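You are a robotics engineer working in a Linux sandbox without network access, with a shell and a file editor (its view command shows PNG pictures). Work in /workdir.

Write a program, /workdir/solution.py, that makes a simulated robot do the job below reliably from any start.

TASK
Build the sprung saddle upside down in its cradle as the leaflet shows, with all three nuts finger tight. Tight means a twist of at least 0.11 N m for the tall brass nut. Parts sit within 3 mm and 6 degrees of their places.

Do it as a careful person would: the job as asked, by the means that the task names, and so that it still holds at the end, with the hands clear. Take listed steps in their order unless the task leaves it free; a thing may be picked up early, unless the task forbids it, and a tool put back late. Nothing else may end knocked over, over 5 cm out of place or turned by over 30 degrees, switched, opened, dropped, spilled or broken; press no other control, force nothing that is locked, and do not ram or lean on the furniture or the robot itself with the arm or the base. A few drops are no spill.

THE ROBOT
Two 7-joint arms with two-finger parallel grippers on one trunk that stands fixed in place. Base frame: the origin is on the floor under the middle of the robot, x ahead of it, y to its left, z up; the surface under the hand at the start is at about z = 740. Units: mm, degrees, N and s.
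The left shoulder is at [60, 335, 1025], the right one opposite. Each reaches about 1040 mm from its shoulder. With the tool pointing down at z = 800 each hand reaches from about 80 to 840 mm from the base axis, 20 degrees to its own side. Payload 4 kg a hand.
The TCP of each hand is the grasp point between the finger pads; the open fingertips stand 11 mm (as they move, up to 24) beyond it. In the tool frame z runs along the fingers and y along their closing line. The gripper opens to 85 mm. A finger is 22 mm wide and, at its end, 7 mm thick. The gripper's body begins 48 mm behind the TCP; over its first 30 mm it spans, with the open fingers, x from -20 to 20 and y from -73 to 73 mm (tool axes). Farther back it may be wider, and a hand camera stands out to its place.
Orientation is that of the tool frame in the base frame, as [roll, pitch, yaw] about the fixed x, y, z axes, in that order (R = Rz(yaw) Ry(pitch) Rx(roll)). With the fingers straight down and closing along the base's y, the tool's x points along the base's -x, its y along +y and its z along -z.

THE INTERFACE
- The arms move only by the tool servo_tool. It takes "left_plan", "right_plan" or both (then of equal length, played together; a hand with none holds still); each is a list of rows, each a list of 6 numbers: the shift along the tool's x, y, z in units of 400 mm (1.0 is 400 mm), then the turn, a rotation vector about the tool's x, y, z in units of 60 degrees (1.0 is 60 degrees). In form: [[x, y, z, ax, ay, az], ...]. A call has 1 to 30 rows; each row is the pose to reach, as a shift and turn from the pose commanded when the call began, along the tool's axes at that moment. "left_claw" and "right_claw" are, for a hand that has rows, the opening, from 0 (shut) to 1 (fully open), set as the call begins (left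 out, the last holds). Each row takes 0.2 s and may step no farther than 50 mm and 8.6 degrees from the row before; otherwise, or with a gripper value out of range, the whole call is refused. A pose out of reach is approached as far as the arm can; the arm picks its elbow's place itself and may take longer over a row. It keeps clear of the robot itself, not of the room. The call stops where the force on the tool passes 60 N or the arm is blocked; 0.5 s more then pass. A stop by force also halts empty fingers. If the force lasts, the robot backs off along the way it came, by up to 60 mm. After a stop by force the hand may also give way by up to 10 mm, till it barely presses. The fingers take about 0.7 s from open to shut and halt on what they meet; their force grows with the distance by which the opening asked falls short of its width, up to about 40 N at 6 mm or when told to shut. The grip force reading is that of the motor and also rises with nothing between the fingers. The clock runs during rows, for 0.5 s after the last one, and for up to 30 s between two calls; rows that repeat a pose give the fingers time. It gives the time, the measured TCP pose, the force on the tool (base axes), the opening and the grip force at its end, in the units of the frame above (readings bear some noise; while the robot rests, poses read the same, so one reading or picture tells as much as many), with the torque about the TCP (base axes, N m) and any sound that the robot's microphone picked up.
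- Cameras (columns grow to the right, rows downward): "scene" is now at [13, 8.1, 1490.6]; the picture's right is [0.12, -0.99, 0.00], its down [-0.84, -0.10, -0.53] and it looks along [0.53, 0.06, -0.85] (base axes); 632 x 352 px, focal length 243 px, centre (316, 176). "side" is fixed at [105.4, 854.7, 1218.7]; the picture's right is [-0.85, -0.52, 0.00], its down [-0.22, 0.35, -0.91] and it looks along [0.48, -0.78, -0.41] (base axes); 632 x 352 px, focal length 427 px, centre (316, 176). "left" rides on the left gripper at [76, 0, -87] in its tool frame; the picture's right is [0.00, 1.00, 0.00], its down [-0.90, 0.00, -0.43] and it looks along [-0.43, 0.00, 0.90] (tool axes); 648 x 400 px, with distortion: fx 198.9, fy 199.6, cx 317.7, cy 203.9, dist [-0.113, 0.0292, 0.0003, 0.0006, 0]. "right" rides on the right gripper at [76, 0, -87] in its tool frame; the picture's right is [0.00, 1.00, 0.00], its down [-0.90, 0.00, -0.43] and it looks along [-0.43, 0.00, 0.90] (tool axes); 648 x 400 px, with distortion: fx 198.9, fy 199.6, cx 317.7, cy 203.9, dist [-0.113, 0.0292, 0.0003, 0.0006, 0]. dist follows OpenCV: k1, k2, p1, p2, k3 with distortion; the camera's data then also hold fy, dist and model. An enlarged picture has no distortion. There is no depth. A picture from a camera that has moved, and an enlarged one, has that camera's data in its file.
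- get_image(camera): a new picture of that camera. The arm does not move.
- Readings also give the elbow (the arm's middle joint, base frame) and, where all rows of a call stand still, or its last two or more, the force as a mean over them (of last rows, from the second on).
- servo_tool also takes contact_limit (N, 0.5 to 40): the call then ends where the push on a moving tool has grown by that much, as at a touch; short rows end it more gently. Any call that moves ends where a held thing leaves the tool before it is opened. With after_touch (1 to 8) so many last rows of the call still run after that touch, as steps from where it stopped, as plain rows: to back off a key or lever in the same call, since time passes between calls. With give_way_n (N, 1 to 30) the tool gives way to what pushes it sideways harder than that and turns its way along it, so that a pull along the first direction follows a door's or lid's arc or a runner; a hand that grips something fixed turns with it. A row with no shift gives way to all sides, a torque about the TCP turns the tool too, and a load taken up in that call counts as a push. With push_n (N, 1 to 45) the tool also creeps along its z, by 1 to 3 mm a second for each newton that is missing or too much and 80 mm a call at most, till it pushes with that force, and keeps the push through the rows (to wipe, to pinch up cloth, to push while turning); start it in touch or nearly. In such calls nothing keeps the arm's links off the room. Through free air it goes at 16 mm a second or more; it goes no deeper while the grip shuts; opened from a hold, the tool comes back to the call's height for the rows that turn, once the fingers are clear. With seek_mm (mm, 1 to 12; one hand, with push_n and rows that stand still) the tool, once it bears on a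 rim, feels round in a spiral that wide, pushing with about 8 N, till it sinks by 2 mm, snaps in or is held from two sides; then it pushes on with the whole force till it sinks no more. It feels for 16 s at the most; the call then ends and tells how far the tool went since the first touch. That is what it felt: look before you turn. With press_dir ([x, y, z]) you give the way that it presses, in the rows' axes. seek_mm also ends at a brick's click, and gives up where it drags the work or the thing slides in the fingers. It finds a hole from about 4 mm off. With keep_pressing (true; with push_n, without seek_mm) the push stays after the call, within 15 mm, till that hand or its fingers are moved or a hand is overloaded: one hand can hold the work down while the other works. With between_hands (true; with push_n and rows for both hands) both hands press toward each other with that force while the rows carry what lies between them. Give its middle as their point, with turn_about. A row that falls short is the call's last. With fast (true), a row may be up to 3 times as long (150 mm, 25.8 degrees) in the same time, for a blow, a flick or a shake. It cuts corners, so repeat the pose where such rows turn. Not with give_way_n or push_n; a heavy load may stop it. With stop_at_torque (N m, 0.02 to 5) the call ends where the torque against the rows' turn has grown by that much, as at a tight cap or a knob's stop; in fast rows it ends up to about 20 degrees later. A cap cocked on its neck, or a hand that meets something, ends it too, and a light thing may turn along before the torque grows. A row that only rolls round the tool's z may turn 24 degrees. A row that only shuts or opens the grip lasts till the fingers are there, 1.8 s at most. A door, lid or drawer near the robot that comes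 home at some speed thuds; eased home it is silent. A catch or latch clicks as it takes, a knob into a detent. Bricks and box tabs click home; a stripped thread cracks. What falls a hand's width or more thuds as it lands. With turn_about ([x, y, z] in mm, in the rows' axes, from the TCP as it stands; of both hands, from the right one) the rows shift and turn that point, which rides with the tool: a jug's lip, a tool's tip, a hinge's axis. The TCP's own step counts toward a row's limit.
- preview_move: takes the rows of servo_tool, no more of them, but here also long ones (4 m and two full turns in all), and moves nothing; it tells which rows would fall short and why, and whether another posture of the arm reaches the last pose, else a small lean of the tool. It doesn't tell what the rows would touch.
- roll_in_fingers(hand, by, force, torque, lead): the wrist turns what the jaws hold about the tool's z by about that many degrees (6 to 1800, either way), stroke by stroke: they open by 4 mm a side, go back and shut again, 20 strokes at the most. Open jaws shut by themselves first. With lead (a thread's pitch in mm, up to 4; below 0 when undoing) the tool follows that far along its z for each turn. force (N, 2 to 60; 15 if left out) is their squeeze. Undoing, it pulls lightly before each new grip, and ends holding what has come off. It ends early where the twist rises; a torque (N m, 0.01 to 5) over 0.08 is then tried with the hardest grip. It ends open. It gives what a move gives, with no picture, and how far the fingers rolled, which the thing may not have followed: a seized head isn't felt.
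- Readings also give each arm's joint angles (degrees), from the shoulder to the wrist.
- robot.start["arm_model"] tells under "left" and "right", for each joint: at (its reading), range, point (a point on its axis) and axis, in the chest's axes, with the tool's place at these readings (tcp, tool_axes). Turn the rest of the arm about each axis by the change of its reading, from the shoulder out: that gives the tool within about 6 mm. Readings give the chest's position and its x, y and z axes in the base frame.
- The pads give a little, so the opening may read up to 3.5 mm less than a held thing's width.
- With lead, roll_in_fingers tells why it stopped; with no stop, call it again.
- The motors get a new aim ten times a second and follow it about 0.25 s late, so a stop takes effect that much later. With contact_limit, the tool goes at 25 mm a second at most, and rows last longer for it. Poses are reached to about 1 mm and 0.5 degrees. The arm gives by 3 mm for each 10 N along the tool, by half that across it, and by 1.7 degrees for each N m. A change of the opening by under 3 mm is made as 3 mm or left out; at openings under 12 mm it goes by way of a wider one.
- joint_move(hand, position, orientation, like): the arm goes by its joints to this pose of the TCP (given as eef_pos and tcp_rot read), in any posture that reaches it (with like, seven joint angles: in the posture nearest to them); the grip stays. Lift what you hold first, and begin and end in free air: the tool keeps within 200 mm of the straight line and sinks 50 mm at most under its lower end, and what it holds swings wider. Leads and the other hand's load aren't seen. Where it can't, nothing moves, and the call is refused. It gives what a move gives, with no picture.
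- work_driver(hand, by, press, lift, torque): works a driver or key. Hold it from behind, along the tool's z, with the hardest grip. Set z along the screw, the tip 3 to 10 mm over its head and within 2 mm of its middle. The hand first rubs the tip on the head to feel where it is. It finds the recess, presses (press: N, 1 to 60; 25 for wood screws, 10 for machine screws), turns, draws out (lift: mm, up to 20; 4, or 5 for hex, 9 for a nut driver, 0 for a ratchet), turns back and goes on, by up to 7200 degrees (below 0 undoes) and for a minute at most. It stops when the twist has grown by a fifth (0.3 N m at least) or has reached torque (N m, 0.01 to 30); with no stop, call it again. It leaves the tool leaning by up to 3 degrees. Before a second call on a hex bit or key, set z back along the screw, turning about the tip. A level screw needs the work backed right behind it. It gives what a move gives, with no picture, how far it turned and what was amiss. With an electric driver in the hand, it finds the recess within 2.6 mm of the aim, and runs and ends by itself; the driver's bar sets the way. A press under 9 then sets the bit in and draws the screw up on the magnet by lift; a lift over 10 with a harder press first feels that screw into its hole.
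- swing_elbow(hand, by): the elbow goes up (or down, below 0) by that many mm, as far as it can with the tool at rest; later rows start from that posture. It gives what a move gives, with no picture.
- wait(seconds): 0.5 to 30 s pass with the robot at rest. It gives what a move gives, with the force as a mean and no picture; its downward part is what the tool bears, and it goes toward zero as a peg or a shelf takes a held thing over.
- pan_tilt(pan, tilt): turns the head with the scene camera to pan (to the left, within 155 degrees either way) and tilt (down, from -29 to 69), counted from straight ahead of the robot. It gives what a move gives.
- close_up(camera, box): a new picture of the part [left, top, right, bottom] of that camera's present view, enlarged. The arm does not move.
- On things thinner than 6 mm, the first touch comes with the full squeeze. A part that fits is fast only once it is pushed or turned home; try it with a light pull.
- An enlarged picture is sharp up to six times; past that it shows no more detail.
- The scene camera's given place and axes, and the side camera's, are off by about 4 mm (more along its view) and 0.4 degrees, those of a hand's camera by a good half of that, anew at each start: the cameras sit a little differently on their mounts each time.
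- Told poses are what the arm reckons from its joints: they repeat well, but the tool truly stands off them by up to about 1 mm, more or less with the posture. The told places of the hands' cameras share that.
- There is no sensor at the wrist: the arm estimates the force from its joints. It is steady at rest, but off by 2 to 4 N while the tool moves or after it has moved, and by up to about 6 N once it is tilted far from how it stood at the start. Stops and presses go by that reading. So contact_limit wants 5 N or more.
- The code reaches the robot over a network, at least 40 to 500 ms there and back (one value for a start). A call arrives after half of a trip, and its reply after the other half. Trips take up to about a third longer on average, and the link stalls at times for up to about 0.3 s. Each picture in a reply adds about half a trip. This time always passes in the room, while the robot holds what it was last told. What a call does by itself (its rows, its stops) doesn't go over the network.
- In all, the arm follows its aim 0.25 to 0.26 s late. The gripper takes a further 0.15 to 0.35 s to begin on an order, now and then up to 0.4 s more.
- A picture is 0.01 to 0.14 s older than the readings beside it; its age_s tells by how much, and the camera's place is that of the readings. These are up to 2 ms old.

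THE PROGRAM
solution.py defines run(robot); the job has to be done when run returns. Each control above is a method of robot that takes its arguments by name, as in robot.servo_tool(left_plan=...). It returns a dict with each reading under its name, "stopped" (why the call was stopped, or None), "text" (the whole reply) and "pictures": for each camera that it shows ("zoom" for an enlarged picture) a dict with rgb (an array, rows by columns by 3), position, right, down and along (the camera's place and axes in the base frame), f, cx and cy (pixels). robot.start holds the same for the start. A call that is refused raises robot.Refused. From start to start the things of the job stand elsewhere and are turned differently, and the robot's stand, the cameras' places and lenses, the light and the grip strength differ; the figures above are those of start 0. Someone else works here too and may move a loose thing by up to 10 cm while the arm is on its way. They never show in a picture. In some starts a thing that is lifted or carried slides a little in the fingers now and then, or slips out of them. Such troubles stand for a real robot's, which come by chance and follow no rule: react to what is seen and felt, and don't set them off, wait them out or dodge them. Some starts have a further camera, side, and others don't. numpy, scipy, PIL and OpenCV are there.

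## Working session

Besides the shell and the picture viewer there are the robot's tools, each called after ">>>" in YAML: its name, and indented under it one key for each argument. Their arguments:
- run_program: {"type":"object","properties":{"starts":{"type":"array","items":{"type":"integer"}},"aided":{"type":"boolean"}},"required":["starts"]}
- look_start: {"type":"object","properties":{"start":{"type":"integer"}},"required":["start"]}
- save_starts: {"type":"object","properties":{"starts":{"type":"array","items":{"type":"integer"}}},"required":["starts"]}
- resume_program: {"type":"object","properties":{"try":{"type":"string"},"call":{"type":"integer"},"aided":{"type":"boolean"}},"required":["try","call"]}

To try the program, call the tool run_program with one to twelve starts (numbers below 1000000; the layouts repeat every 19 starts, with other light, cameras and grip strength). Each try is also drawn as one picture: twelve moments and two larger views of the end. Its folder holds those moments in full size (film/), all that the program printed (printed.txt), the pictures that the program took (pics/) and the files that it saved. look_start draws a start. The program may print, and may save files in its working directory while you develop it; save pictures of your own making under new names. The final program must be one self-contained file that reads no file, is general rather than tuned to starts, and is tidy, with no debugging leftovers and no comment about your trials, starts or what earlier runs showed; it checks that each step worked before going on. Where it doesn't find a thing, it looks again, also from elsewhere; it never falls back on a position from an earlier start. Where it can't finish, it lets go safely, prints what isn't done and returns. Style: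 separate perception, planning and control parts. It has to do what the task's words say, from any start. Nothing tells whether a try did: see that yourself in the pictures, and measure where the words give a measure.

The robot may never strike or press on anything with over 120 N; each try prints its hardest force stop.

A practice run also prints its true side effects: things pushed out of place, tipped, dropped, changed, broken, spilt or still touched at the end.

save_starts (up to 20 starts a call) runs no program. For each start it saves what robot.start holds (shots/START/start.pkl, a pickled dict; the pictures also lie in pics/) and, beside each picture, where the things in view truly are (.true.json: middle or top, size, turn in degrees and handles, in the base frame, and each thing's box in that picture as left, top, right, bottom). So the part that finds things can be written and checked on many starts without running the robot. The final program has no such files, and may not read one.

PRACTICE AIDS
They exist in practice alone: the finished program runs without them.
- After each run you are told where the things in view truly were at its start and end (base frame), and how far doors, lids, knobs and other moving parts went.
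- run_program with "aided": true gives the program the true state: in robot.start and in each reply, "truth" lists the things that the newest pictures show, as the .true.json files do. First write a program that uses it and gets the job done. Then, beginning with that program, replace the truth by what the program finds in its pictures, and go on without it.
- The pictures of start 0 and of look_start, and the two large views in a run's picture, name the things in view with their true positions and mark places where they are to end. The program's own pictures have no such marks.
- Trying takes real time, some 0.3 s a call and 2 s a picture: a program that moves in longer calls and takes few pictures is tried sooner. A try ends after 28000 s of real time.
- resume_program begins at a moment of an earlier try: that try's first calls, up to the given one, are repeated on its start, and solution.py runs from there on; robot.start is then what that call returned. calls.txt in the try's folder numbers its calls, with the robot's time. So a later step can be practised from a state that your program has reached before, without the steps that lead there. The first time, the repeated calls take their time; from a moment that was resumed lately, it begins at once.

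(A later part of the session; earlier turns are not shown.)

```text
 739.8   again 0.19 [-0.07 -1.43  0.  ] | true [-85.55  -7.55 -11.82] tilt 1 # 256
rail frame on its studs: the rail frame is no longer where it was
 739.8 HITCH rail frame on its studs the rail frame is no longer where it was [-15. 246. 113.] w 64.5
 746.1 board_again 0.65 [-0.01 -0.03 -0.01 -0.   -0.    0.01] # 257
 746.1 TRUTH ALL [('seat', [-25, -78, 43], 0), ('buffer', [-25, -78, 65], 0), ('spring', [-25, -79, 66], 0), ('cap', [-25, -78, 88], 0), ('seat', [85, -78, 43], 0), ('buffer', [86, -78, 65], 0), ('spring', [85, -78, 66], 180), ('cap', [85, -78, 88], 0), ('bush', [30, 98, 50], 0), ('frame', [-22, 236, 32], 1), ('bracket', [-20, 385, 28], 0), ('nut', [-76, -427, -3], 90), ('nut', [149, -364, 4], 0), ('nut', [-17, -267, 4], 0)]
 746.1 spot frame[ 63. 245.  44.] bracket[-19. 385.  12.] nut[ 149. -365.    6.] nut[ -17. -268.    6.] nut[ -77. -427.   -2.] # 258
 746.1 TRUTH [([-22.0, 236.0, 32.0], 1, -5.0)]
Giving up: the rail frame on its studs has failed too often
Not done: rail frame on its studs; reflector bracket on its studs; nut on the far rear stud; nut on the near rear stud; nut on the nose stud
 753.7 END real 720

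start 19: the program ran to its end; ended at 1306 s after 510 calls; force stops 0; side effects: none; picture: runs/020_start19/film.png
truly, at the start (base frame, mm): black spring seat middle [625.0, -115.0, 765.0], turned -90.0 degrees; orange buffer middle [388.0, 57.0, 767.0], turned -4.0 degrees; chrome coil spring middle [362.0, -105.0, 769.0], turned 72.0 degrees; silver spring cap middle [625.0, -190.0, 764.0], turned -90.0 degrees; black spring seat middle [555.0, -115.0, 765.0], turned -90.0 degrees; orange buffer middle [400.0, -167.0, 767.0], turned 150.0 degrees; chrome coil spring middle [443.0, -380.0, 763.0], turned 80.0 degrees; silver spring cap middle [555.0, -190.0, 764.0], turned -90.0 degrees; white nose bush middle [640.0, -364.0, 751.0], turned -25.0 degrees; black rail frame middle [500.0, 340.0, 780.0], turned 0.0 degrees; red reflector bracket middle [505.0, 480.0, 778.0], turned -90.0 degrees; tall brass nut middle [649.0, -298.0, 754.0], turned 105.0 degrees; tall brass nut middle [496.0, -86.0, 754.0], turned -149.0 degrees; tall brass nut middle [484.0, -235.0, 754.0], turned -132.0 degrees; brown saddle top middle [555.0, 95.0, 803.0], turned -90.0 degrees; saddle job board middle [525.0, 95.0, 768.0], turned -90.0 degrees
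truly, at the end (base frame, mm): black spring seat middle [499.0, 18.0, 793.0], turned -90.0 degrees; orange buffer middle [609.0, 17.0, 815.0], turned -17.0 degrees; chrome coil spring middle [500.0, 18.0, 816.0], turned 123.0 degrees; silver spring cap middle [499.0, 18.0, 838.0], turned -75.0 degrees; black spring seat middle [609.0, 18.0, 793.0], turned -105.0 degrees; orange buffer middle [499.0, 17.0, 815.0], turned -165.0 degrees; chrome coil spring middle [609.0, 18.0, 816.0], turned 109.0 degrees; silver spring cap middle [609.0, 18.0, 838.0], turned -75.0 degrees; white nose bush middle [555.0, 193.0, 800.0], turned 105.0 degrees; black rail frame middle [554.0, 105.0, 830.0], turned -90.0 degrees; red reflector bracket middle [555.0, 17.0, 863.0], turned -90.0 degrees; tall brass nut middle [609.0, 17.0, 854.0], turned 84.0 degrees; tall brass nut middle [554.0, 193.0, 820.0], turned 41.0 degrees; tall brass nut middle [499.0, 17.0, 854.0], turned -164.0 degrees
0.88 [ 0.   -0.02  0.25] | true [-0.49 -0.09  0.11] tilt 0 # 154
1058.6   fitted nut 0.84 [ 0.02 -0.49 -1.04] | true [-0.49 -0.09  0.11] tilt 0 # 155
1062.7   locate nut 0.74 [ -30. -180.    5.] moved [-1.24  0.65 -0.04] tilt 0 colour [0.98, 0.94] | true [-0.14 -0.52 -0.71] tilt 0 # 156
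1062.7 -- plan_fitting nut on the nose stud [ -30. -180.    5.] left cost 4.2 lean 0/0 drop 0 to [30. 98. 99.]
1072.2   again 0.67 [-0.03 -0.59  0.  ] | true [-0.11  0.06 -0.71] tilt 0 # 158
1077.9   held 0.57 [ 0.16 -0.2  -0.  ] [ 0.    0.21 -0.  ] w 13.9 | true [-0.31  0.13  0.29] tilt 0 # 159
1086.7   held 0.62 [-0.    0.15 -0.01] [ 0.   -0.23  0.  ] w 13.9 | true [-0.42  0.45 -0.62] tilt 0 # 160
1086.7   studs 0.57 [-1.27 -0.39 -0.  ] # 161
1090.7    * servo_tool {'contact_limit': 10} -> stopped in row 4 (left hand): the force on the tool changed by as much as was asked; the commanded pose now lies on the row's line, as far along as the tool got [ 31.  98. 100.] z 849.6 F [0.2, 0.1, -0.6] w 13.9 
1090.7   lowered [0.41 0.49 1.65] [ 0.2  0.1 -0.6]
1138.9    * roll_in_fingers {'hand': 'left', 'by': 720.0, 'lead': 1.25, 'torque': 0.2} -> None [ 30.  98. 100.] z 848.9 F [0.2, 0.1, 0.8] w 21.9 ['fingers rolled: 720.0', 'strokes: 5']
1138.9   fitted nut 0.65 [0.7  0.17 5.01] | true [-0.58  0.42  6.14] tilt 0 # 162
1211.2    * roll_in_fingers {'hand': 'left', 'by': 900.0, 'lead': 1.25, 'torque': 0.2} -> None [31. 98. 95.] z 844.1 F [-0.2, -0.5, 0.0] w 21.9 ['fingers rolled: 900.0', 'strokes: 6']
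1211.2   fitted nut 0.75 [-0.06  0.64  2.84] | true [0.42 0.42 3.14] tilt 0 # 163
1286.8    * roll_in_fingers {'hand': 'left', 'by': 900.0, 'lead': 1.25, 'torque': 0.2} -> the twist at the wrist rose to the torque asked for [31. 98. 96.] z 844.8 F [0.8, 0.2, 1.3] w 21.9 ['fingers rolled: 741.0', 'strokes: 7', 'stopped: the twist at the wrist rose to the torque asked for']
1286.8   fitted nut 0.77 [0.14 0.12 0.53] | true [-0.58  0.42  0.14] tilt 0 # 164
1299.6    * roll_in_fingers {'hand': 'left', 'by': 691.2438229524232, 'lead': 1.25, 'torque': 0.2} -> the twist at the wrist rose to the torque asked for [31. 98. 97.] z 846.4 F [0.4, -0.2, -0.2] w 21.9 ['fingers rolled: 2.0', 'strokes: 2', 'stopped: the twist at the wrist rose to the torque asked for']
1299.6   fitted nut 0.76 [0.15 0.11 0.77] | true [-0.58  0.42  0.14] tilt 0 # 165
1303.2   fitted nut 0.71 [-0.02  0.75  0.89] | true [-0.58  0.42  0.14] tilt 0 # 166
The saddle is built and its three nuts are tight.
1305.8 END real 2074

start 23: the program ran to its end; ended at 1248 s after 481 calls; force stops 0; side effects: none; picture: runs/020_start23/film.png
truly, at the start (base frame, mm): black spring seat middle [575.0, -115.0, 765.0], turned -90.0 degrees; orange buffer middle [619.0, -247.0, 767.0], turned -140.0 degrees; chrome coil spring middle [357.0, -66.0, 772.0], turned 51.0 degrees; silver spring cap middle [575.0, -190.0, 764.0], turned -90.0 degrees; black spring seat middle [505.0, -115.0, 765.0], turned -90.0 degrees; orange buffer middle [413.0, -127.0, 767.0], turned 45.0 degrees; chrome coil spring middle [439.0, -350.0, 763.0], turned 21.0 degrees; silver spring cap middle [505.0, -190.0, 764.0], turned -90.0 degrees; white nose bush middle [357.0, -6.0, 760.0], turned -129.0 degrees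; black rail frame middle [450.0, 340.0, 780.0], turned 0.0 degrees; red reflector bracket middle [455.0, 480.0, 778.0], turned -90.0 degrees; tall brass nut middle [766.0, -187.0, 745.0], turned -100.0 degrees; tall brass nut middle [427.0, -216.0, 754.0], turned -144.0 degrees; tall brass nut middle [368.0, -152.0, 754.0], turned -99.0 degrees; brown saddle top middle [505.0, 95.0, 803.0], turned -90.0 degrees; saddle job board middle [475.0, 95.0, 768.0], turned -90.0 degrees
truly, at the end (base frame, mm): black spring seat middle [450.0, 18.0, 793.0], turned -91.0 degrees; orange buffer middle [450.0, 17.0, 815.0], turned -110.0 degrees; chrome coil spring middle [450.0, 18.0, 816.0], turned 56.0 degrees; silver spring cap middle [450.0, 18.0, 838.0], turned -62.0 degrees; black spring seat middle [559.0, 17.0, 793.0], turned -105.0 degrees; orange buffer middle [559.0, 17.0, 815.0], turned 75.0 degrees; chrome coil spring middle [558.0, 17.0, 816.0], turned 60.0 degrees; silver spring cap middle [559.0, 16.0, 838.0], turned -75.0 degrees; white nose bush middle [506.0, 193.0, 800.0], turned -30.0 degrees; black rail frame middle [505.0, 105.0, 830.0], turned -90.0 degrees; red reflector bracket middle [505.0, 17.0, 863.0], turned -90.0 degrees; tall brass nut middle [766.0, -187.0, 745.0], turned -100.0 degrees; tall brass nut middle [449.0, 17.0, 854.0], turned -165.0 degrees; tall brass nut middle [559.0, 17.0, 854.0], turned -157.0 degrees
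0.25  0.56] tilt 0 # 118
 886.6   held 0.61 [ 0.   -0.05  0.08] [-0.    0.14 -0.  ] w 14.1 | true [-0.12 -0.23  0.14] tilt 0 # 119
 886.6   studs 0.66 [ 0.37 -0.07  0.  ] # 120
 893.5   lowered [-0.75 -0.1  -0.15] [-2.  -1.7  1.8]
 942.8    * roll_in_fingers {'hand': 'right', 'by': 720.0, 'lead': 1.25, 'torque': 0.2} -> None [-26. -78. 130.] z 880.1 F [-0.5, 1.9, -0.3] w 21.9 ['fingers rolled: 720.0', 'strokes: 5']
 942.8   fitted nut 0.70 [-0.79  0.07  3.79] | true [-0.53 -0.86  4.7 ] tilt 0 # 121
1016.1    * roll_in_fingers {'hand': 'right', 'by': 900.0, 'lead': 1.25, 'torque': 0.2} -> None [-26. -79. 128.] z 877.2 F [0.3, -0.4, -0.8] w 21.9 ['fingers rolled: 900.0', 'strokes: 6']
1016.1   fitted nut 0.67 [-0.72 -0.06  0.18] | true [-0.53 -0.86  1.7 ] tilt 0 # 122
1078.8    * roll_in_fingers {'hand': 'right', 'by': 591.6576541446266, 'lead': 1.25, 'torque': 0.2} -> the twist at the wrist rose to the torque asked for [-26. -78. 129.] z 878.4 F [0.1, -0.4, -1.2] w 22.5 ['fingers rolled: 510.0', 'strokes: 6', 'stopped: the twist at the wrist rose to the torque asked for']
1078.8   fitted nut 0.73 [-0.88  0.13 -1.67] | true [-0.53 -0.86 -0.3 ] tilt 0 # 123
1093.1    * roll_in_fingers {'hand': 'right', 'by': 540.0, 'lead': 1.25, 'torque': 0.2} -> the twist at the wrist rose to the torque asked for [-26. -78. 130.] z 880.1 F [-0.9, -0.9, -0.7] w 23.1 ['fingers rolled: 1.0', 'strokes: 2', 'stopped: the twist at the wrist rose to the torque asked for']
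1093.1   fitted nut 0.71 [-0.91  0.19 -1.7 ] | true [-1.53 -0.86 -0.3 ] tilt 0 # 124
1104.6   fitted nut 0.69 [-0.73 -0.08 -1.66] | true [-1.53 -0.86 -0.3 ] tilt 0 # 125
1109.5 spot  # 126
1109.5 spot  # 134
1124.0 spot  # 142
1131.4 spot  # 143
1134.5 spot  # 144
1137.2 spot  # 145
1143.6 spot  # 146
1146.1 spot  # 147
1151.8 spot  # 148
1154.5 spot  # 149
1158.1 spot  # 150
1160.8 spot  # 151
1166.9 spot  # 152
1170.2 spot  # 153
1173.2 spot  # 154
1179.6 spot  # 155
1183.3 spot  # 156
1185.9 spot  # 157
1192.3 spot  # 158
1195.9 spot nut[  86. -412.    7.] # 159
1202.3   locate nut 0.28 [  79. -408.    8.] moved [-6.99  4.4   1.23] tilt 68 colour [0.0, 0.0] | true [211.34 125.02 -12.93] tilt 0 # 160
1210.2 spot  # 162
1216.1 spot  # 163
1223.3    * swing_elbow {'hand': 'left', 'by': 200} -> None [-100.  551.  224.] z 973.5 F [-0.9, -1.8, 1.0] w 50.1 []
1223.3 spot  # 164
1229.9 spot  # 165
1236.8 spot  # 166
1239.3 spot  # 167
Giving up: no nut is to be found
Not done: nut on the nose stud
1247.8 END real 1667
```

```bash
cd /workdir; ls; ls src dev; wc -l src/* dev/*.py; ls runs | tail -30
```

```text
dev
pics
runs
shots
solution.py
src
start0
dev:
arm.py
base.py
build.py
collect.py
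grip.py
headmounts.pkl
lib.py
m1.png
m2.png
mech.py
mont.py
mounts.pkl
ortho.py
pics.py
plan.txt
sp.pkl
summ.py
t1.py
t10.py
t11.py
t12.py
t13.py
t2.py
t3.py
t4.py
t5.py
t6.py
t7.py
t8.py
t9.py
trace.py
truthlib.py
x_park.py
x_room.py

src:
a_geometry.py
b_models.py
c_fit.py
d_scene.py
d_tparts.py
e_plan.py
g_control.py
h_job.py
   267 src/a_geometry.py
   180 src/b_models.py
   230 src/c_fit.py
   142 src/d_scene.py
   178 src/d_tparts.py
   346 src/e_plan.py
   175 src/g_control.py
   448 src/h_job.py
    18 dev/arm.py
    69 dev/base.py
     5 dev/build.py
    49 dev/collect.py
    61 dev/grip.py
    99 dev/lib.py
   115 dev/mech.py
    13 dev/mont.py
    18 dev/ortho.py
     3 dev/pics.py
    10 dev/summ.py
    17 dev/t1.py
    29 dev/t10.py
    14 dev/t11.py
    16 dev/t12.py
    13 dev/t13.py
    10 dev/t2.py
    55 dev/t3.py
    40 dev/t4.py
    34 dev/t5.py
    38 dev/t6.py
     6 dev/t7.py
    14 dev/t8.py
    20 dev/t9.py
    84 dev/trace.py
    17 dev/truthlib.py
     8 dev/x_park.py
     9 dev/x_room.py
  2850 total
007_start35
008_start0
009_start0
009_start19
010_start19
011_start19
012_start19
013_start23
014_start42
015_start42
016_start42
017_start42
018_start19
018_start20
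018_start21
018_start42
019_start27
019_start42
020_start0
020_start1
020_start10
020_start12
020_start19
020_start2
020_start23
020_start3
020_start5
020_start6
020_start7
020_start9
```

```bash
cd /workdir; cat src/a_geometry.py src/b_models.py
```

```text
import collections
import contextlib
import functools
import itertools
import math
from dataclasses import dataclass, field

import cv2
import numpy as np
from scipy.spatial.transform import Rotation

# ======================================================================================
# Geometry: poses and simple solids (mm and degrees throughout)
# ======================================================================================

X, Y, Z = np.eye(3)


def unit(v):
    v = np.asarray(v, float)
    return v / np.maximum(np.linalg.norm(v, axis=-1, keepdims=True), 1e-9)


def turn(axis, degrees=1.0):
    """Rotation matrix for the rotation vector axis * degrees."""
    return cv2.Rodrigues(np.radians(np.asarray(axis, float) * degrees))[0]


def turn_vector(rotation):
    return Rotation.from_matrix(rotation).as_rotvec(degrees=True)


def angle(a, b):
    return math.degrees(math.atan2(np.linalg.norm(np.cross(a, b)), np.dot(a, b)))


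def swing(a, b):
    """The smallest rotation that takes direction a to direction b."""
    axis = np.cross(a, b)
    if np.linalg.norm(axis) < 1e-9:
        axis = np.cross(a, X if abs(unit(a)[0]) < 0.9 else Y)
    return turn(unit(axis), angle(a, b))


def heading(v):
    return math.degrees(math.atan2(v[1], v[0]))


def wrap(degrees, period=360.0):
    return (degrees + period / 2) % period - period / 2


def pose(position=(0, 0, 0), rotation=None):
    matrix = np.eye(4)
    matrix[:3, 3] = position
    if rotation is not None:
        matrix[:3, :3] = rotation
    return matrix


def inverse(matrix):
    return pose(-matrix[:3, :3].T @ matrix[:3, 3], matrix[:3, :3].T)


def carry(matrix, points):
    return np.asarray(points, float) @ matrix[:3, :3].T + matrix[:3, 3]


def shifted(matrix, offset):
    return pose(matrix[:3, 3] + offset, matrix[:3, :3])


def blend(a, b, share):
    """The pose that lies this share of the way from a to b."""
    step = inverse(a) @ b
    return a @ pose(share * step[:3, 3], turn(turn_vector(step[:3, :3]), share))


def line_samples(a, b, step):
    """Points along a straight edge, and its direction at each."""
    count = max(1, round(np.linalg.norm(b - a) / step))
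    share = (np.arange(count)[:, None] + 0.5) / count
    return a + share * (b - a), np.tile(unit(b - a), (count, 1))


def circle_samples(centre, radius, step):
    count = max(12, round(2 * math.pi * radius / step))
    a = np.linspace(0, 2 * math.pi, count, endpoint=False)
    cos, sin, zero = np.cos(a), np.sin(a), np.zeros(count)
    return centre + radius * np.stack([cos, sin, zero], 1), np.stack([-sin, cos, zero], 1)


def slab_span(start, rate, low, high):
    """Where start + t * rate lies between low and high."""
    rate = np.where(np.abs(rate) < 1e-9, 1e-9, rate)
    a, b = (low - start) / rate, (high - start) / rate
    return np.minimum(a, b), np.maximum(a, b)


class Convex:
    """A solid that fills the hull of its edges, holes aside."""

    @functools.cache
    def convex_pieces(self):
        return [edge_points([self], 4)]


class Ring(Convex):
    """A cylinder along z, hollow if it has a bore."""

    def __init__(self, diameter, bore, low, high, at=(0, 0)):
        self.outer, self.inner = diameter / 2, bore / 2
        self.low, self.high, self.at = low, high, np.array([*at, 0.0])

    def distance(self, points):
        radial = np.linalg.norm((points - self.at)[:, :2], axis=1) - self.outer
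        axial = np.maximum(self.low - points[:, 2], points[:, 2] - self.high)
        return (np.hypot(np.maximum(radial, 0), np.maximum(axial, 0))
                + np.minimum(np.maximum(radial, axial), 0))

    def hides(self, points, rays, reach):
        p, d = (points - self.at)[:, :2], rays[:, :2]
        enter, leave = slab_span(points[:, 2], rays[:, 2], self.low + 0.02, self.high - 0.02)
        enter, leave = np.maximum(enter, 0), np.minimum(leave, reach)
        a, b = np.maximum((d * d).sum(1), 1e-9), (p * d).sum(1)

        def inside(radius):
            half = np.sqrt(np.maximum(b * b - a * ((p * p).sum(1) - radius ** 2), 0))
            return np.maximum(np.minimum(leave, (half - b) / a)
                              - np.maximum(enter, (-half - b) / a), 0)

        return inside(self.outer - 0.02) - inside(self.inner + 0.02) > 0.05

    def edges(self, eye, step):
        found = [circle_samples(self.at + Z * z, radius, step)
                 for radius in (self.outer, self.inner) if radius for z in (self.low, self.high)]
        to_eye = (eye - self.at) * [1, 1, 0]
        if np.linalg.norm(to_eye) > self.outer and self.high - self.low > step:
            spread = math.degrees(math.acos(self.outer / np.linalg.norm(to_eye)))
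            for side in (spread, -spread):
                flank = self.at + turn(Z, side) @ unit(to_eye) * self.outer
                found.append(line_samples(flank + Z * self.low, flank + Z * self.high, step))
        return found


class Bore(Ring):
    """The rims of a hole in another solid."""

    def __init__(self, diameter, low, high):
        super().__init__(diameter, diameter, low, high)

    def edges(self, eye, step):
        return [circle_samples(Z * z, self.outer, step) for z in (self.low, self.high)]


class Prism(Convex):
    """A convex outline, counter-clockwise, drawn out along z."""

    def __init__(self, corners, low, high):
        self.corners = np.array([[*corner, 0.0] for corner in corners])
        self.low, self.high = low, high
        sides = np.cross(unit(np.roll(self.corners, -1, 0) - self.corners), Z)
        self.normals = np.vstack([sides, Z, -Z])
        self.offsets = np.append((sides * self.corners).sum(1), [high, -low])

    def distance(self, points):
        return (points @ self.normals.T - self.offsets).max(1)

    def hides(self, points, rays, reach):
        enter, leave = slab_span(points @ self.normals.T, rays @ self.normals.T,
                                 -1e5, self.offsets - 0.02)
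        return np.minimum(leave.min(1), reach) - np.maximum(enter.max(1), 0) > 0.05

    def edges(self, eye, step):
        found = []
        for a, b in zip(self.corners, np.roll(self.corners, -1, 0)):
            found += [line_samples(a + Z * z, b + Z * z, step) for z in (self.low, self.high)]
            found.append(line_samples(a + Z * self.low, a + Z * self.high, step))
        return found


def box(xs, ys, zs):
    (x0, x1), (y0, y1) = sorted(xs), sorted(ys)
    return Prism([(x0, y0), (x1, y0), (x1, y1), (x0, y1)], *sorted(zs))


class Wire:
    """A round rod bent along a line of points."""

    def __init__(self, path, diameter):
        path = np.array(path, float)
        self.starts, self.spans, self.radius = path[:-1], np.diff(path, axis=0), diameter / 2
        self.squares = (self.spans ** 2).sum(1)

    def distance(self, points):
        offset = points[:, None] - self.starts
        share = np.clip((offset * self.spans).sum(2) / self.squares, 0, 1)
        return np.linalg.norm(offset - share[..., None] * self.spans, axis=2).min(1) - self.radius

    def hides(self, points, rays, reach):
        along_span = points @ self.spans.T - (self.starts * self.spans).sum(1)
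        along_ray = (points * rays).sum(1)[:, None] - rays @ self.starts.T
        both = rays @ self.spans.T
        share = np.clip((along_span - along_ray * both) / np.maximum(self.squares - both ** 2, 1e-6), 0, 1)
        depth = np.clip(share * both - along_ray, 0, reach[:, None])
        apart = (points ** 2).sum(1)[:, None] - 2 * points @ self.starts.T + (self.starts ** 2).sum(1)
        gap = (apart + depth ** 2 + share ** 2 * self.squares
               + 2 * (depth * along_ray - share * along_span - depth * share * both))
        return (gap < (self.radius - 0.15) ** 2).any(1)

    def edges(self, eye, step):
        lengths = np.sqrt(self.squares)
        ends = np.cumsum(lengths)
        run = np.arange(step / 2, ends[-1], step)
        k = np.searchsorted(ends, run)
        points = self.starts[k] + self.spans[k] * (1 - (ends[k] - run) / lengths[k])[:, None]
        tangents = unit(self.spans[k])
        aside = self.radius * unit(np.cross(tangents, eye - points))
        return [(points + aside, tangents), (points - aside, tangents)]

    def convex_pieces(self):
        ball = self.radius * np.vstack([np.eye(3), -np.eye(3)])
        return [np.vstack([start + ball, start + span + ball]) for start, span in zip(self.starts, self.spans)]


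class Lines:
    """Bare straight edges."""

    def __init__(self, lines):
        self.lines = np.array(lines, float)

    def hides(self, points, rays, reach):
        return np.zeros(len(points), bool)

    def edges(self, eye, step):
        return [line_samples(a, b, step) for a, b in self.lines]


def edge_points(solids, step):
    return np.vstack([edge[0] for solid in solids for edge in solid.edges(np.zeros(3), step)])


@dataclass
class Body:
    """Solids that stand at a pose; the gripper keeps at least the margin away from them."""
    solids: list
    at: np.ndarray = field(default_factory=pose)
    margin: float = 2.0

    def distance(self, points):
        local = carry(inverse(self.at), points)
        return np.min([solid.distance(local) for solid in self.solids], axis=0)

    def hides(self, points, eye):
        local = carry(inverse(self.at), points)
        rays = carry(inverse(self.at), eye) - local
        reach = np.linalg.norm(rays, axis=1)
        return np.any([solid.hides(local, rays / reach[:, None], reach) for solid in self.solids], axis=0)

    def outline(self, eye, step, others=()):
        """Points and tangents, in the base frame, of the edges that can be seen from eye."""
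        local_eye = carry(inverse(self.at), eye)
        edges = [edge for solid in self.solids for edge in solid.edges(local_eye, step)]
        points = carry(self.at, np.vstack([edge[0] for edge in edges]))
        tangents = np.vstack([edge[1] for edge in edges]) @ self.at[:3, :3].T
        seen = ~np.any([body.hides(points, eye) for body in (self, *others)], axis=0)
        return points[seen], tangents[seen]
# ======================================================================================
# Models: the parts, the job board and the gripper
# ======================================================================================

HOLE = 9.6


@dataclass(frozen=True, eq=False)
class Kind:
    """A kind of part, modelled about its own z axis as it sits in the finished saddle."""
    name: str
    colour: str
    solids: list
    width: float            # between the finger pads
    low: float
    high: float
    grip: tuple             # the point that goes between the pads
    bites: tuple            # how far the fingertips may reach past that point, best first
    period: float = 0.0     # it looks the same after this turn about z; 0 if it is round
    two_ended: bool = False
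    hull: list = None       # simpler solids that enclose it
    flats: tuple = None     # the turns about z at which the pads lie flat on it; None for any

    @property
    def keyed(self):
        """Whether it fits only at one turn about z."""
        return self.period == 360 and not self.two_ended

    @property
    def least_score(self):
        """How much of its outline has to show for it to count as seen."""
        return 0.35 if self.colour in ("brass", "orange") else 0.22

    def rim(self):
        return edge_points(self.hull or self.solids, 4)

    def middle(self):
        return (self.rim.min(0) + self.rim.max(0)) / 2

    def radius(self):
        return np.linalg.norm(self.rim - self.middle, axis=1).max()

    def depth(self, rotation):
        """How far its lowest point lies under its origin."""
        return -(self.rim @ rotation[2]).min()


def hexagon(across):
    return [across / math.sqrt(3) * turn(Z, a)[:2, 0] for a in range(30, 390, 60)]


def coil():
    turns = np.linspace(-2.5, 2.5, 91)
    rise = np.sign(turns) * np.interp(np.abs(turns), (0, 1.75, 2.5), (0, 18.3, 20.4))
    return Wire([turn(Z, 360 * t) @ X * -18.4 + Z * z for t, z in zip(turns, rise)], 5)


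def rail(side):
    bends = [(-165, 5.9, -27.8), (-150, 12, -27.4), (-118, 21.5, 3.4), (-50, 21.5, 3.4), (-20, 41, 2.5)]
    return Wire([(x, side * y, z) for x, y, z in bends], 6.8)


SEAT = Kind("spring seat", "dark", [Ring(46, HOLE, -4, 0), Ring(29.6, HOLE, 0, 4)], 46, -4, 4, (0, 0, -2), (5, 3))
CAP = Kind("spring cap", "pale", [Ring(46, HOLE, 0.5, 3.5), Ring(29.6, HOLE, -3.5, 0.5)], 46, -3.5, 3.5, (0, 0, 2), (7, 3.5))
BUFFER = Kind("buffer", "orange", [Ring(22.8, 8.8, -17.8, 17.8)], 23, -18, 18, (0, 0, 5), (9, 5), two_ended=True)
BUSH = Kind("nose bush", "pale", [Ring(22, HOLE, -11, 11)], 22, -11, 11, (0, 0, 2), (8, 4), two_ended=True)
SPRING = Kind("coil spring", "chrome", [coil()], 42, -23, 23, (0, 0, 5), (12, 6), 360, True, [Ring(42, 32, -23, 23)])
NUT = Kind("nut", "brass", [Prism(hexagon(14), -5.5, 5.5), Bore(8.4, -5.5, 5.5)], 14, -5.5, 5.5, (0, 0, 0), (3.5, 2),
           60, True, flats=tuple(range(30, 360, 60)))
FRAME = Kind("rail frame", "dark", [Ring(23, HOLE, 0, 3.4, (0, -55)), Ring(23, HOLE, 0, 3.4, (0, 55)),
                            Ring(23, HOLE, -31, -27.6, (-176, 0)), rail(1), rail(-1)],
             50, -31, 7, (-78, 0, 3.4), (10, 6), 360, flats=(0, 180))
BRACKET = Kind("reflector bracket", "red", [Ring(22.8, HOLE, 0, 3, (-55, 0)), Ring(22.8, HOLE, 0, 3, (55, 0)),
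                                     box((-46.8, 46.8), (-11.5, 3.9), (0, 3)),
                                     box((-25.8, 25.8), (-6.5, -1.6), (3, 34)),
                                     box((-23.3, 23.3), (-11.8, -6.5), (7.3, 32.4))],
               10, 0, 34, (0, -6.7, 22), (10,), 360, flats=(0, 180))

# The job board's frame has its origin in the middle of its top; the saddle's nose points along y.
TABLE_HEIGHT, BOARD_THICKNESS = 740.0, 9.0
TABLE = box((-200, 600), (-720, 720), (-60, -BOARD_THICKNESS))
WALLS = [box((-600, 800), (side * 740, side * 900), (-60, 900)) for side in (1, -1)]
SLAB = box((-150, 150), (-410, 410), (-BOARD_THICKNESS, 0))
RESTS = [(SEAT, pose((30, -210, 16))), (SEAT, pose((100, -210, 16))),
         (CAP, pose((30, -285, 15.5))), (CAP, pose((100, -285, 15.5))),
         (FRAME, pose((63, 245, 44))), (BRACKET, pose((-20, 385, 12)))]
PEDESTALS = [Ring(20, 0, 0, height, (x, y)) for x, y, height in (
    (30, -210, 12), (100, -210, 12), (30, -285, 12), (100, -285, 12),
    (63, 190, 44), (63, 300, 44), (-113, 245, 13), (-75, 385, 12), (35, 385, 12))]
CRADLE = [box(xs, ys, (0, 32)) for xs, ys in (
    ((0, 60), (-144, -132)), ((-86, -74), (-95, -61)), ((134, 146), (-95, -61)),
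    ((-8, 4), (77, 101)), ((56, 68), (77, 101)), ((15, 45), (131, 143)))]
DECK = 39.6


def mirrored(half):
    return [(30 + x, y) for x, y in half] + [(30 - x, y) for x, y in reversed(half)]


SHELL = [Prism(mirrored([(38, -130), (75, -119), (98, -101), (102.5, -78), (99, -60), (44, 8)]), 0, DECK),
         Prism(mirrored([(44, 8), (27, 58)]), 0, DECK),
         Prism(mirrored([(27, 58), (22, 112), (12, 130)]), 0, DECK)]
DECK_TOP = [Prism(solid.corners[:, :2], DECK - 0.1, DECK) for solid in SHELL]
RIVETS = [Ring(5.5, 0, DECK + 0.3, DECK + 0.4, at) for at in (
    (-11.8, -117.5), (36.4, -119.1), (84.1, -113.7), (120.3, -86.5), (105.2, -42.5), (74.1, -5.5), (53.9, 38.0),
    (44.9, 85.4), (23.5, 119.2), (14.0, 72.8), (2.1, 26.0), (-22.3, -15.1), (-52.1, -53.1), (-55.8, -98.2))]
STUD_TIPS = np.array([(-25, -78, 108.7), (85, -78, 108.7), (30, 98, 74.8)])
STUDS = [Ring(8, 0, DECK, z, (x, y)) for x, y, z in STUD_TIPS]


def stud_end(x=0.0, y=0.0, z=0.0):
    """The bright, threaded end of a stud."""
    return [Ring(6, 0, z - 0.05, z, (x, y)), Ring(7.9, 0, z - 12, z - 2, (x, y))]


LANDMARKS = RIVETS + [solid for tip in STUD_TIPS for solid in stud_end(*tip)]
BOARD_OUTLINE = [SLAB, *SHELL, *CRADLE]
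LEAFLET_LEAN = 27.0
LEAFLET = box((0, 1), (-210, 210), (0, 297))
LEAFLET_STAND = box((0, 180), (-210, 210), (0, 297))


@dataclass(frozen=True, eq=False)
class Step:
    """One part of the leaflet: the studs that it goes on, and its place on the saddle."""
    kind: Kind
    studs: tuple
    height: float
    yaw: float = 0.0

    @property
    def place(self):
        x, y, _ = STUD_TIPS[list(self.studs[:2])].mean(0)
        return pose((x, y, DECK + self.height), turn(Z, self.yaw))

    def __str__(self):
        where = ("on the near rear stud", "on the far rear stud", "on the nose stud")
        return f"{self.kind.name} {where[self.studs[0]] if len(self.studs) == 1 else 'on its studs'}"


STEPS = [*(Step(kind, (stud,), height) for kind, height in ((SEAT, 4), (BUFFER, 26), (SPRING, 27), (CAP, 49.2))
           for stud in (1, 0)),
         Step(BUSH, (2,), 11), Step(FRAME, (0, 1, 2), 53, -90), Step(BRACKET, (0, 1), 56.5),
         Step(NUT, (1,), 65), Step(NUT, (0,), 65), Step(NUT, (2,), 31)]

# The gripper, in the tool frame.
PALM = -48.0
FULL_OPENING = 85.0
HOUSING = [Ring(76, 0, -140, -80), Ring(95, 0, -330, -140), box((-15, 15), (-73, 73), (-105, -80)),
           box((40, 99), (-19, 19), (-125, -77)), box((-55, -28), (-20, 20), (-124, -78)),
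           box((0, 85), (-48, 48), (-205, -150))]


def fingertip(opening):
    """How far the fingertips stand beyond the TCP; each finger swings on a link."""
    return math.sqrt(57.5 ** 2 - (opening / 2 - 5.7) ** 2) - 33


def fingers(opening):
    half, tip = opening / 2, fingertip(opening)
    widest = max(65, half + 31)
    solids = [box((-20, 20), (-widest, widest), (-80, PALM))]
    for side in (1, -1):
        for depth, inner, outer, back, front in (
                (11, half, half + 7, tip - 37.5, tip), (8, half + 6, half + 13, tip - 38, tip - 6),
                (14, half + 1, half + 31, tip - 52, tip - 38), (19, half + 1, max(52, half + 31), PALM, tip - 52)):
            solids.append(box((-depth, depth), (side * inner, side * outer), (back, front)))
    return solids


def pad_edges(opening):
    """The edges of the finger pads that the hand's camera sees."""
    half, tip = opening / 2, fingertip(opening)
    lines = [[(11, 1.5, -34), (11, 1.5, -3)], [(11, 6.7, -34), (11, 6.7, -3)],
             [(11, 2.2, -3.1), (11, 6.2, -3.1)], [(11, 2.2, -37.35), (11, 6.2, -37.35)],
             [(-8, 0, 0.2), (8, 0, 0.2)], [(-10.9, 0, -25), (-10.9, 0, -3)]]
    return [Lines((np.array(lines) + (0, half, tip)) * (1, side, 1)) for side in (1, -1)]
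```

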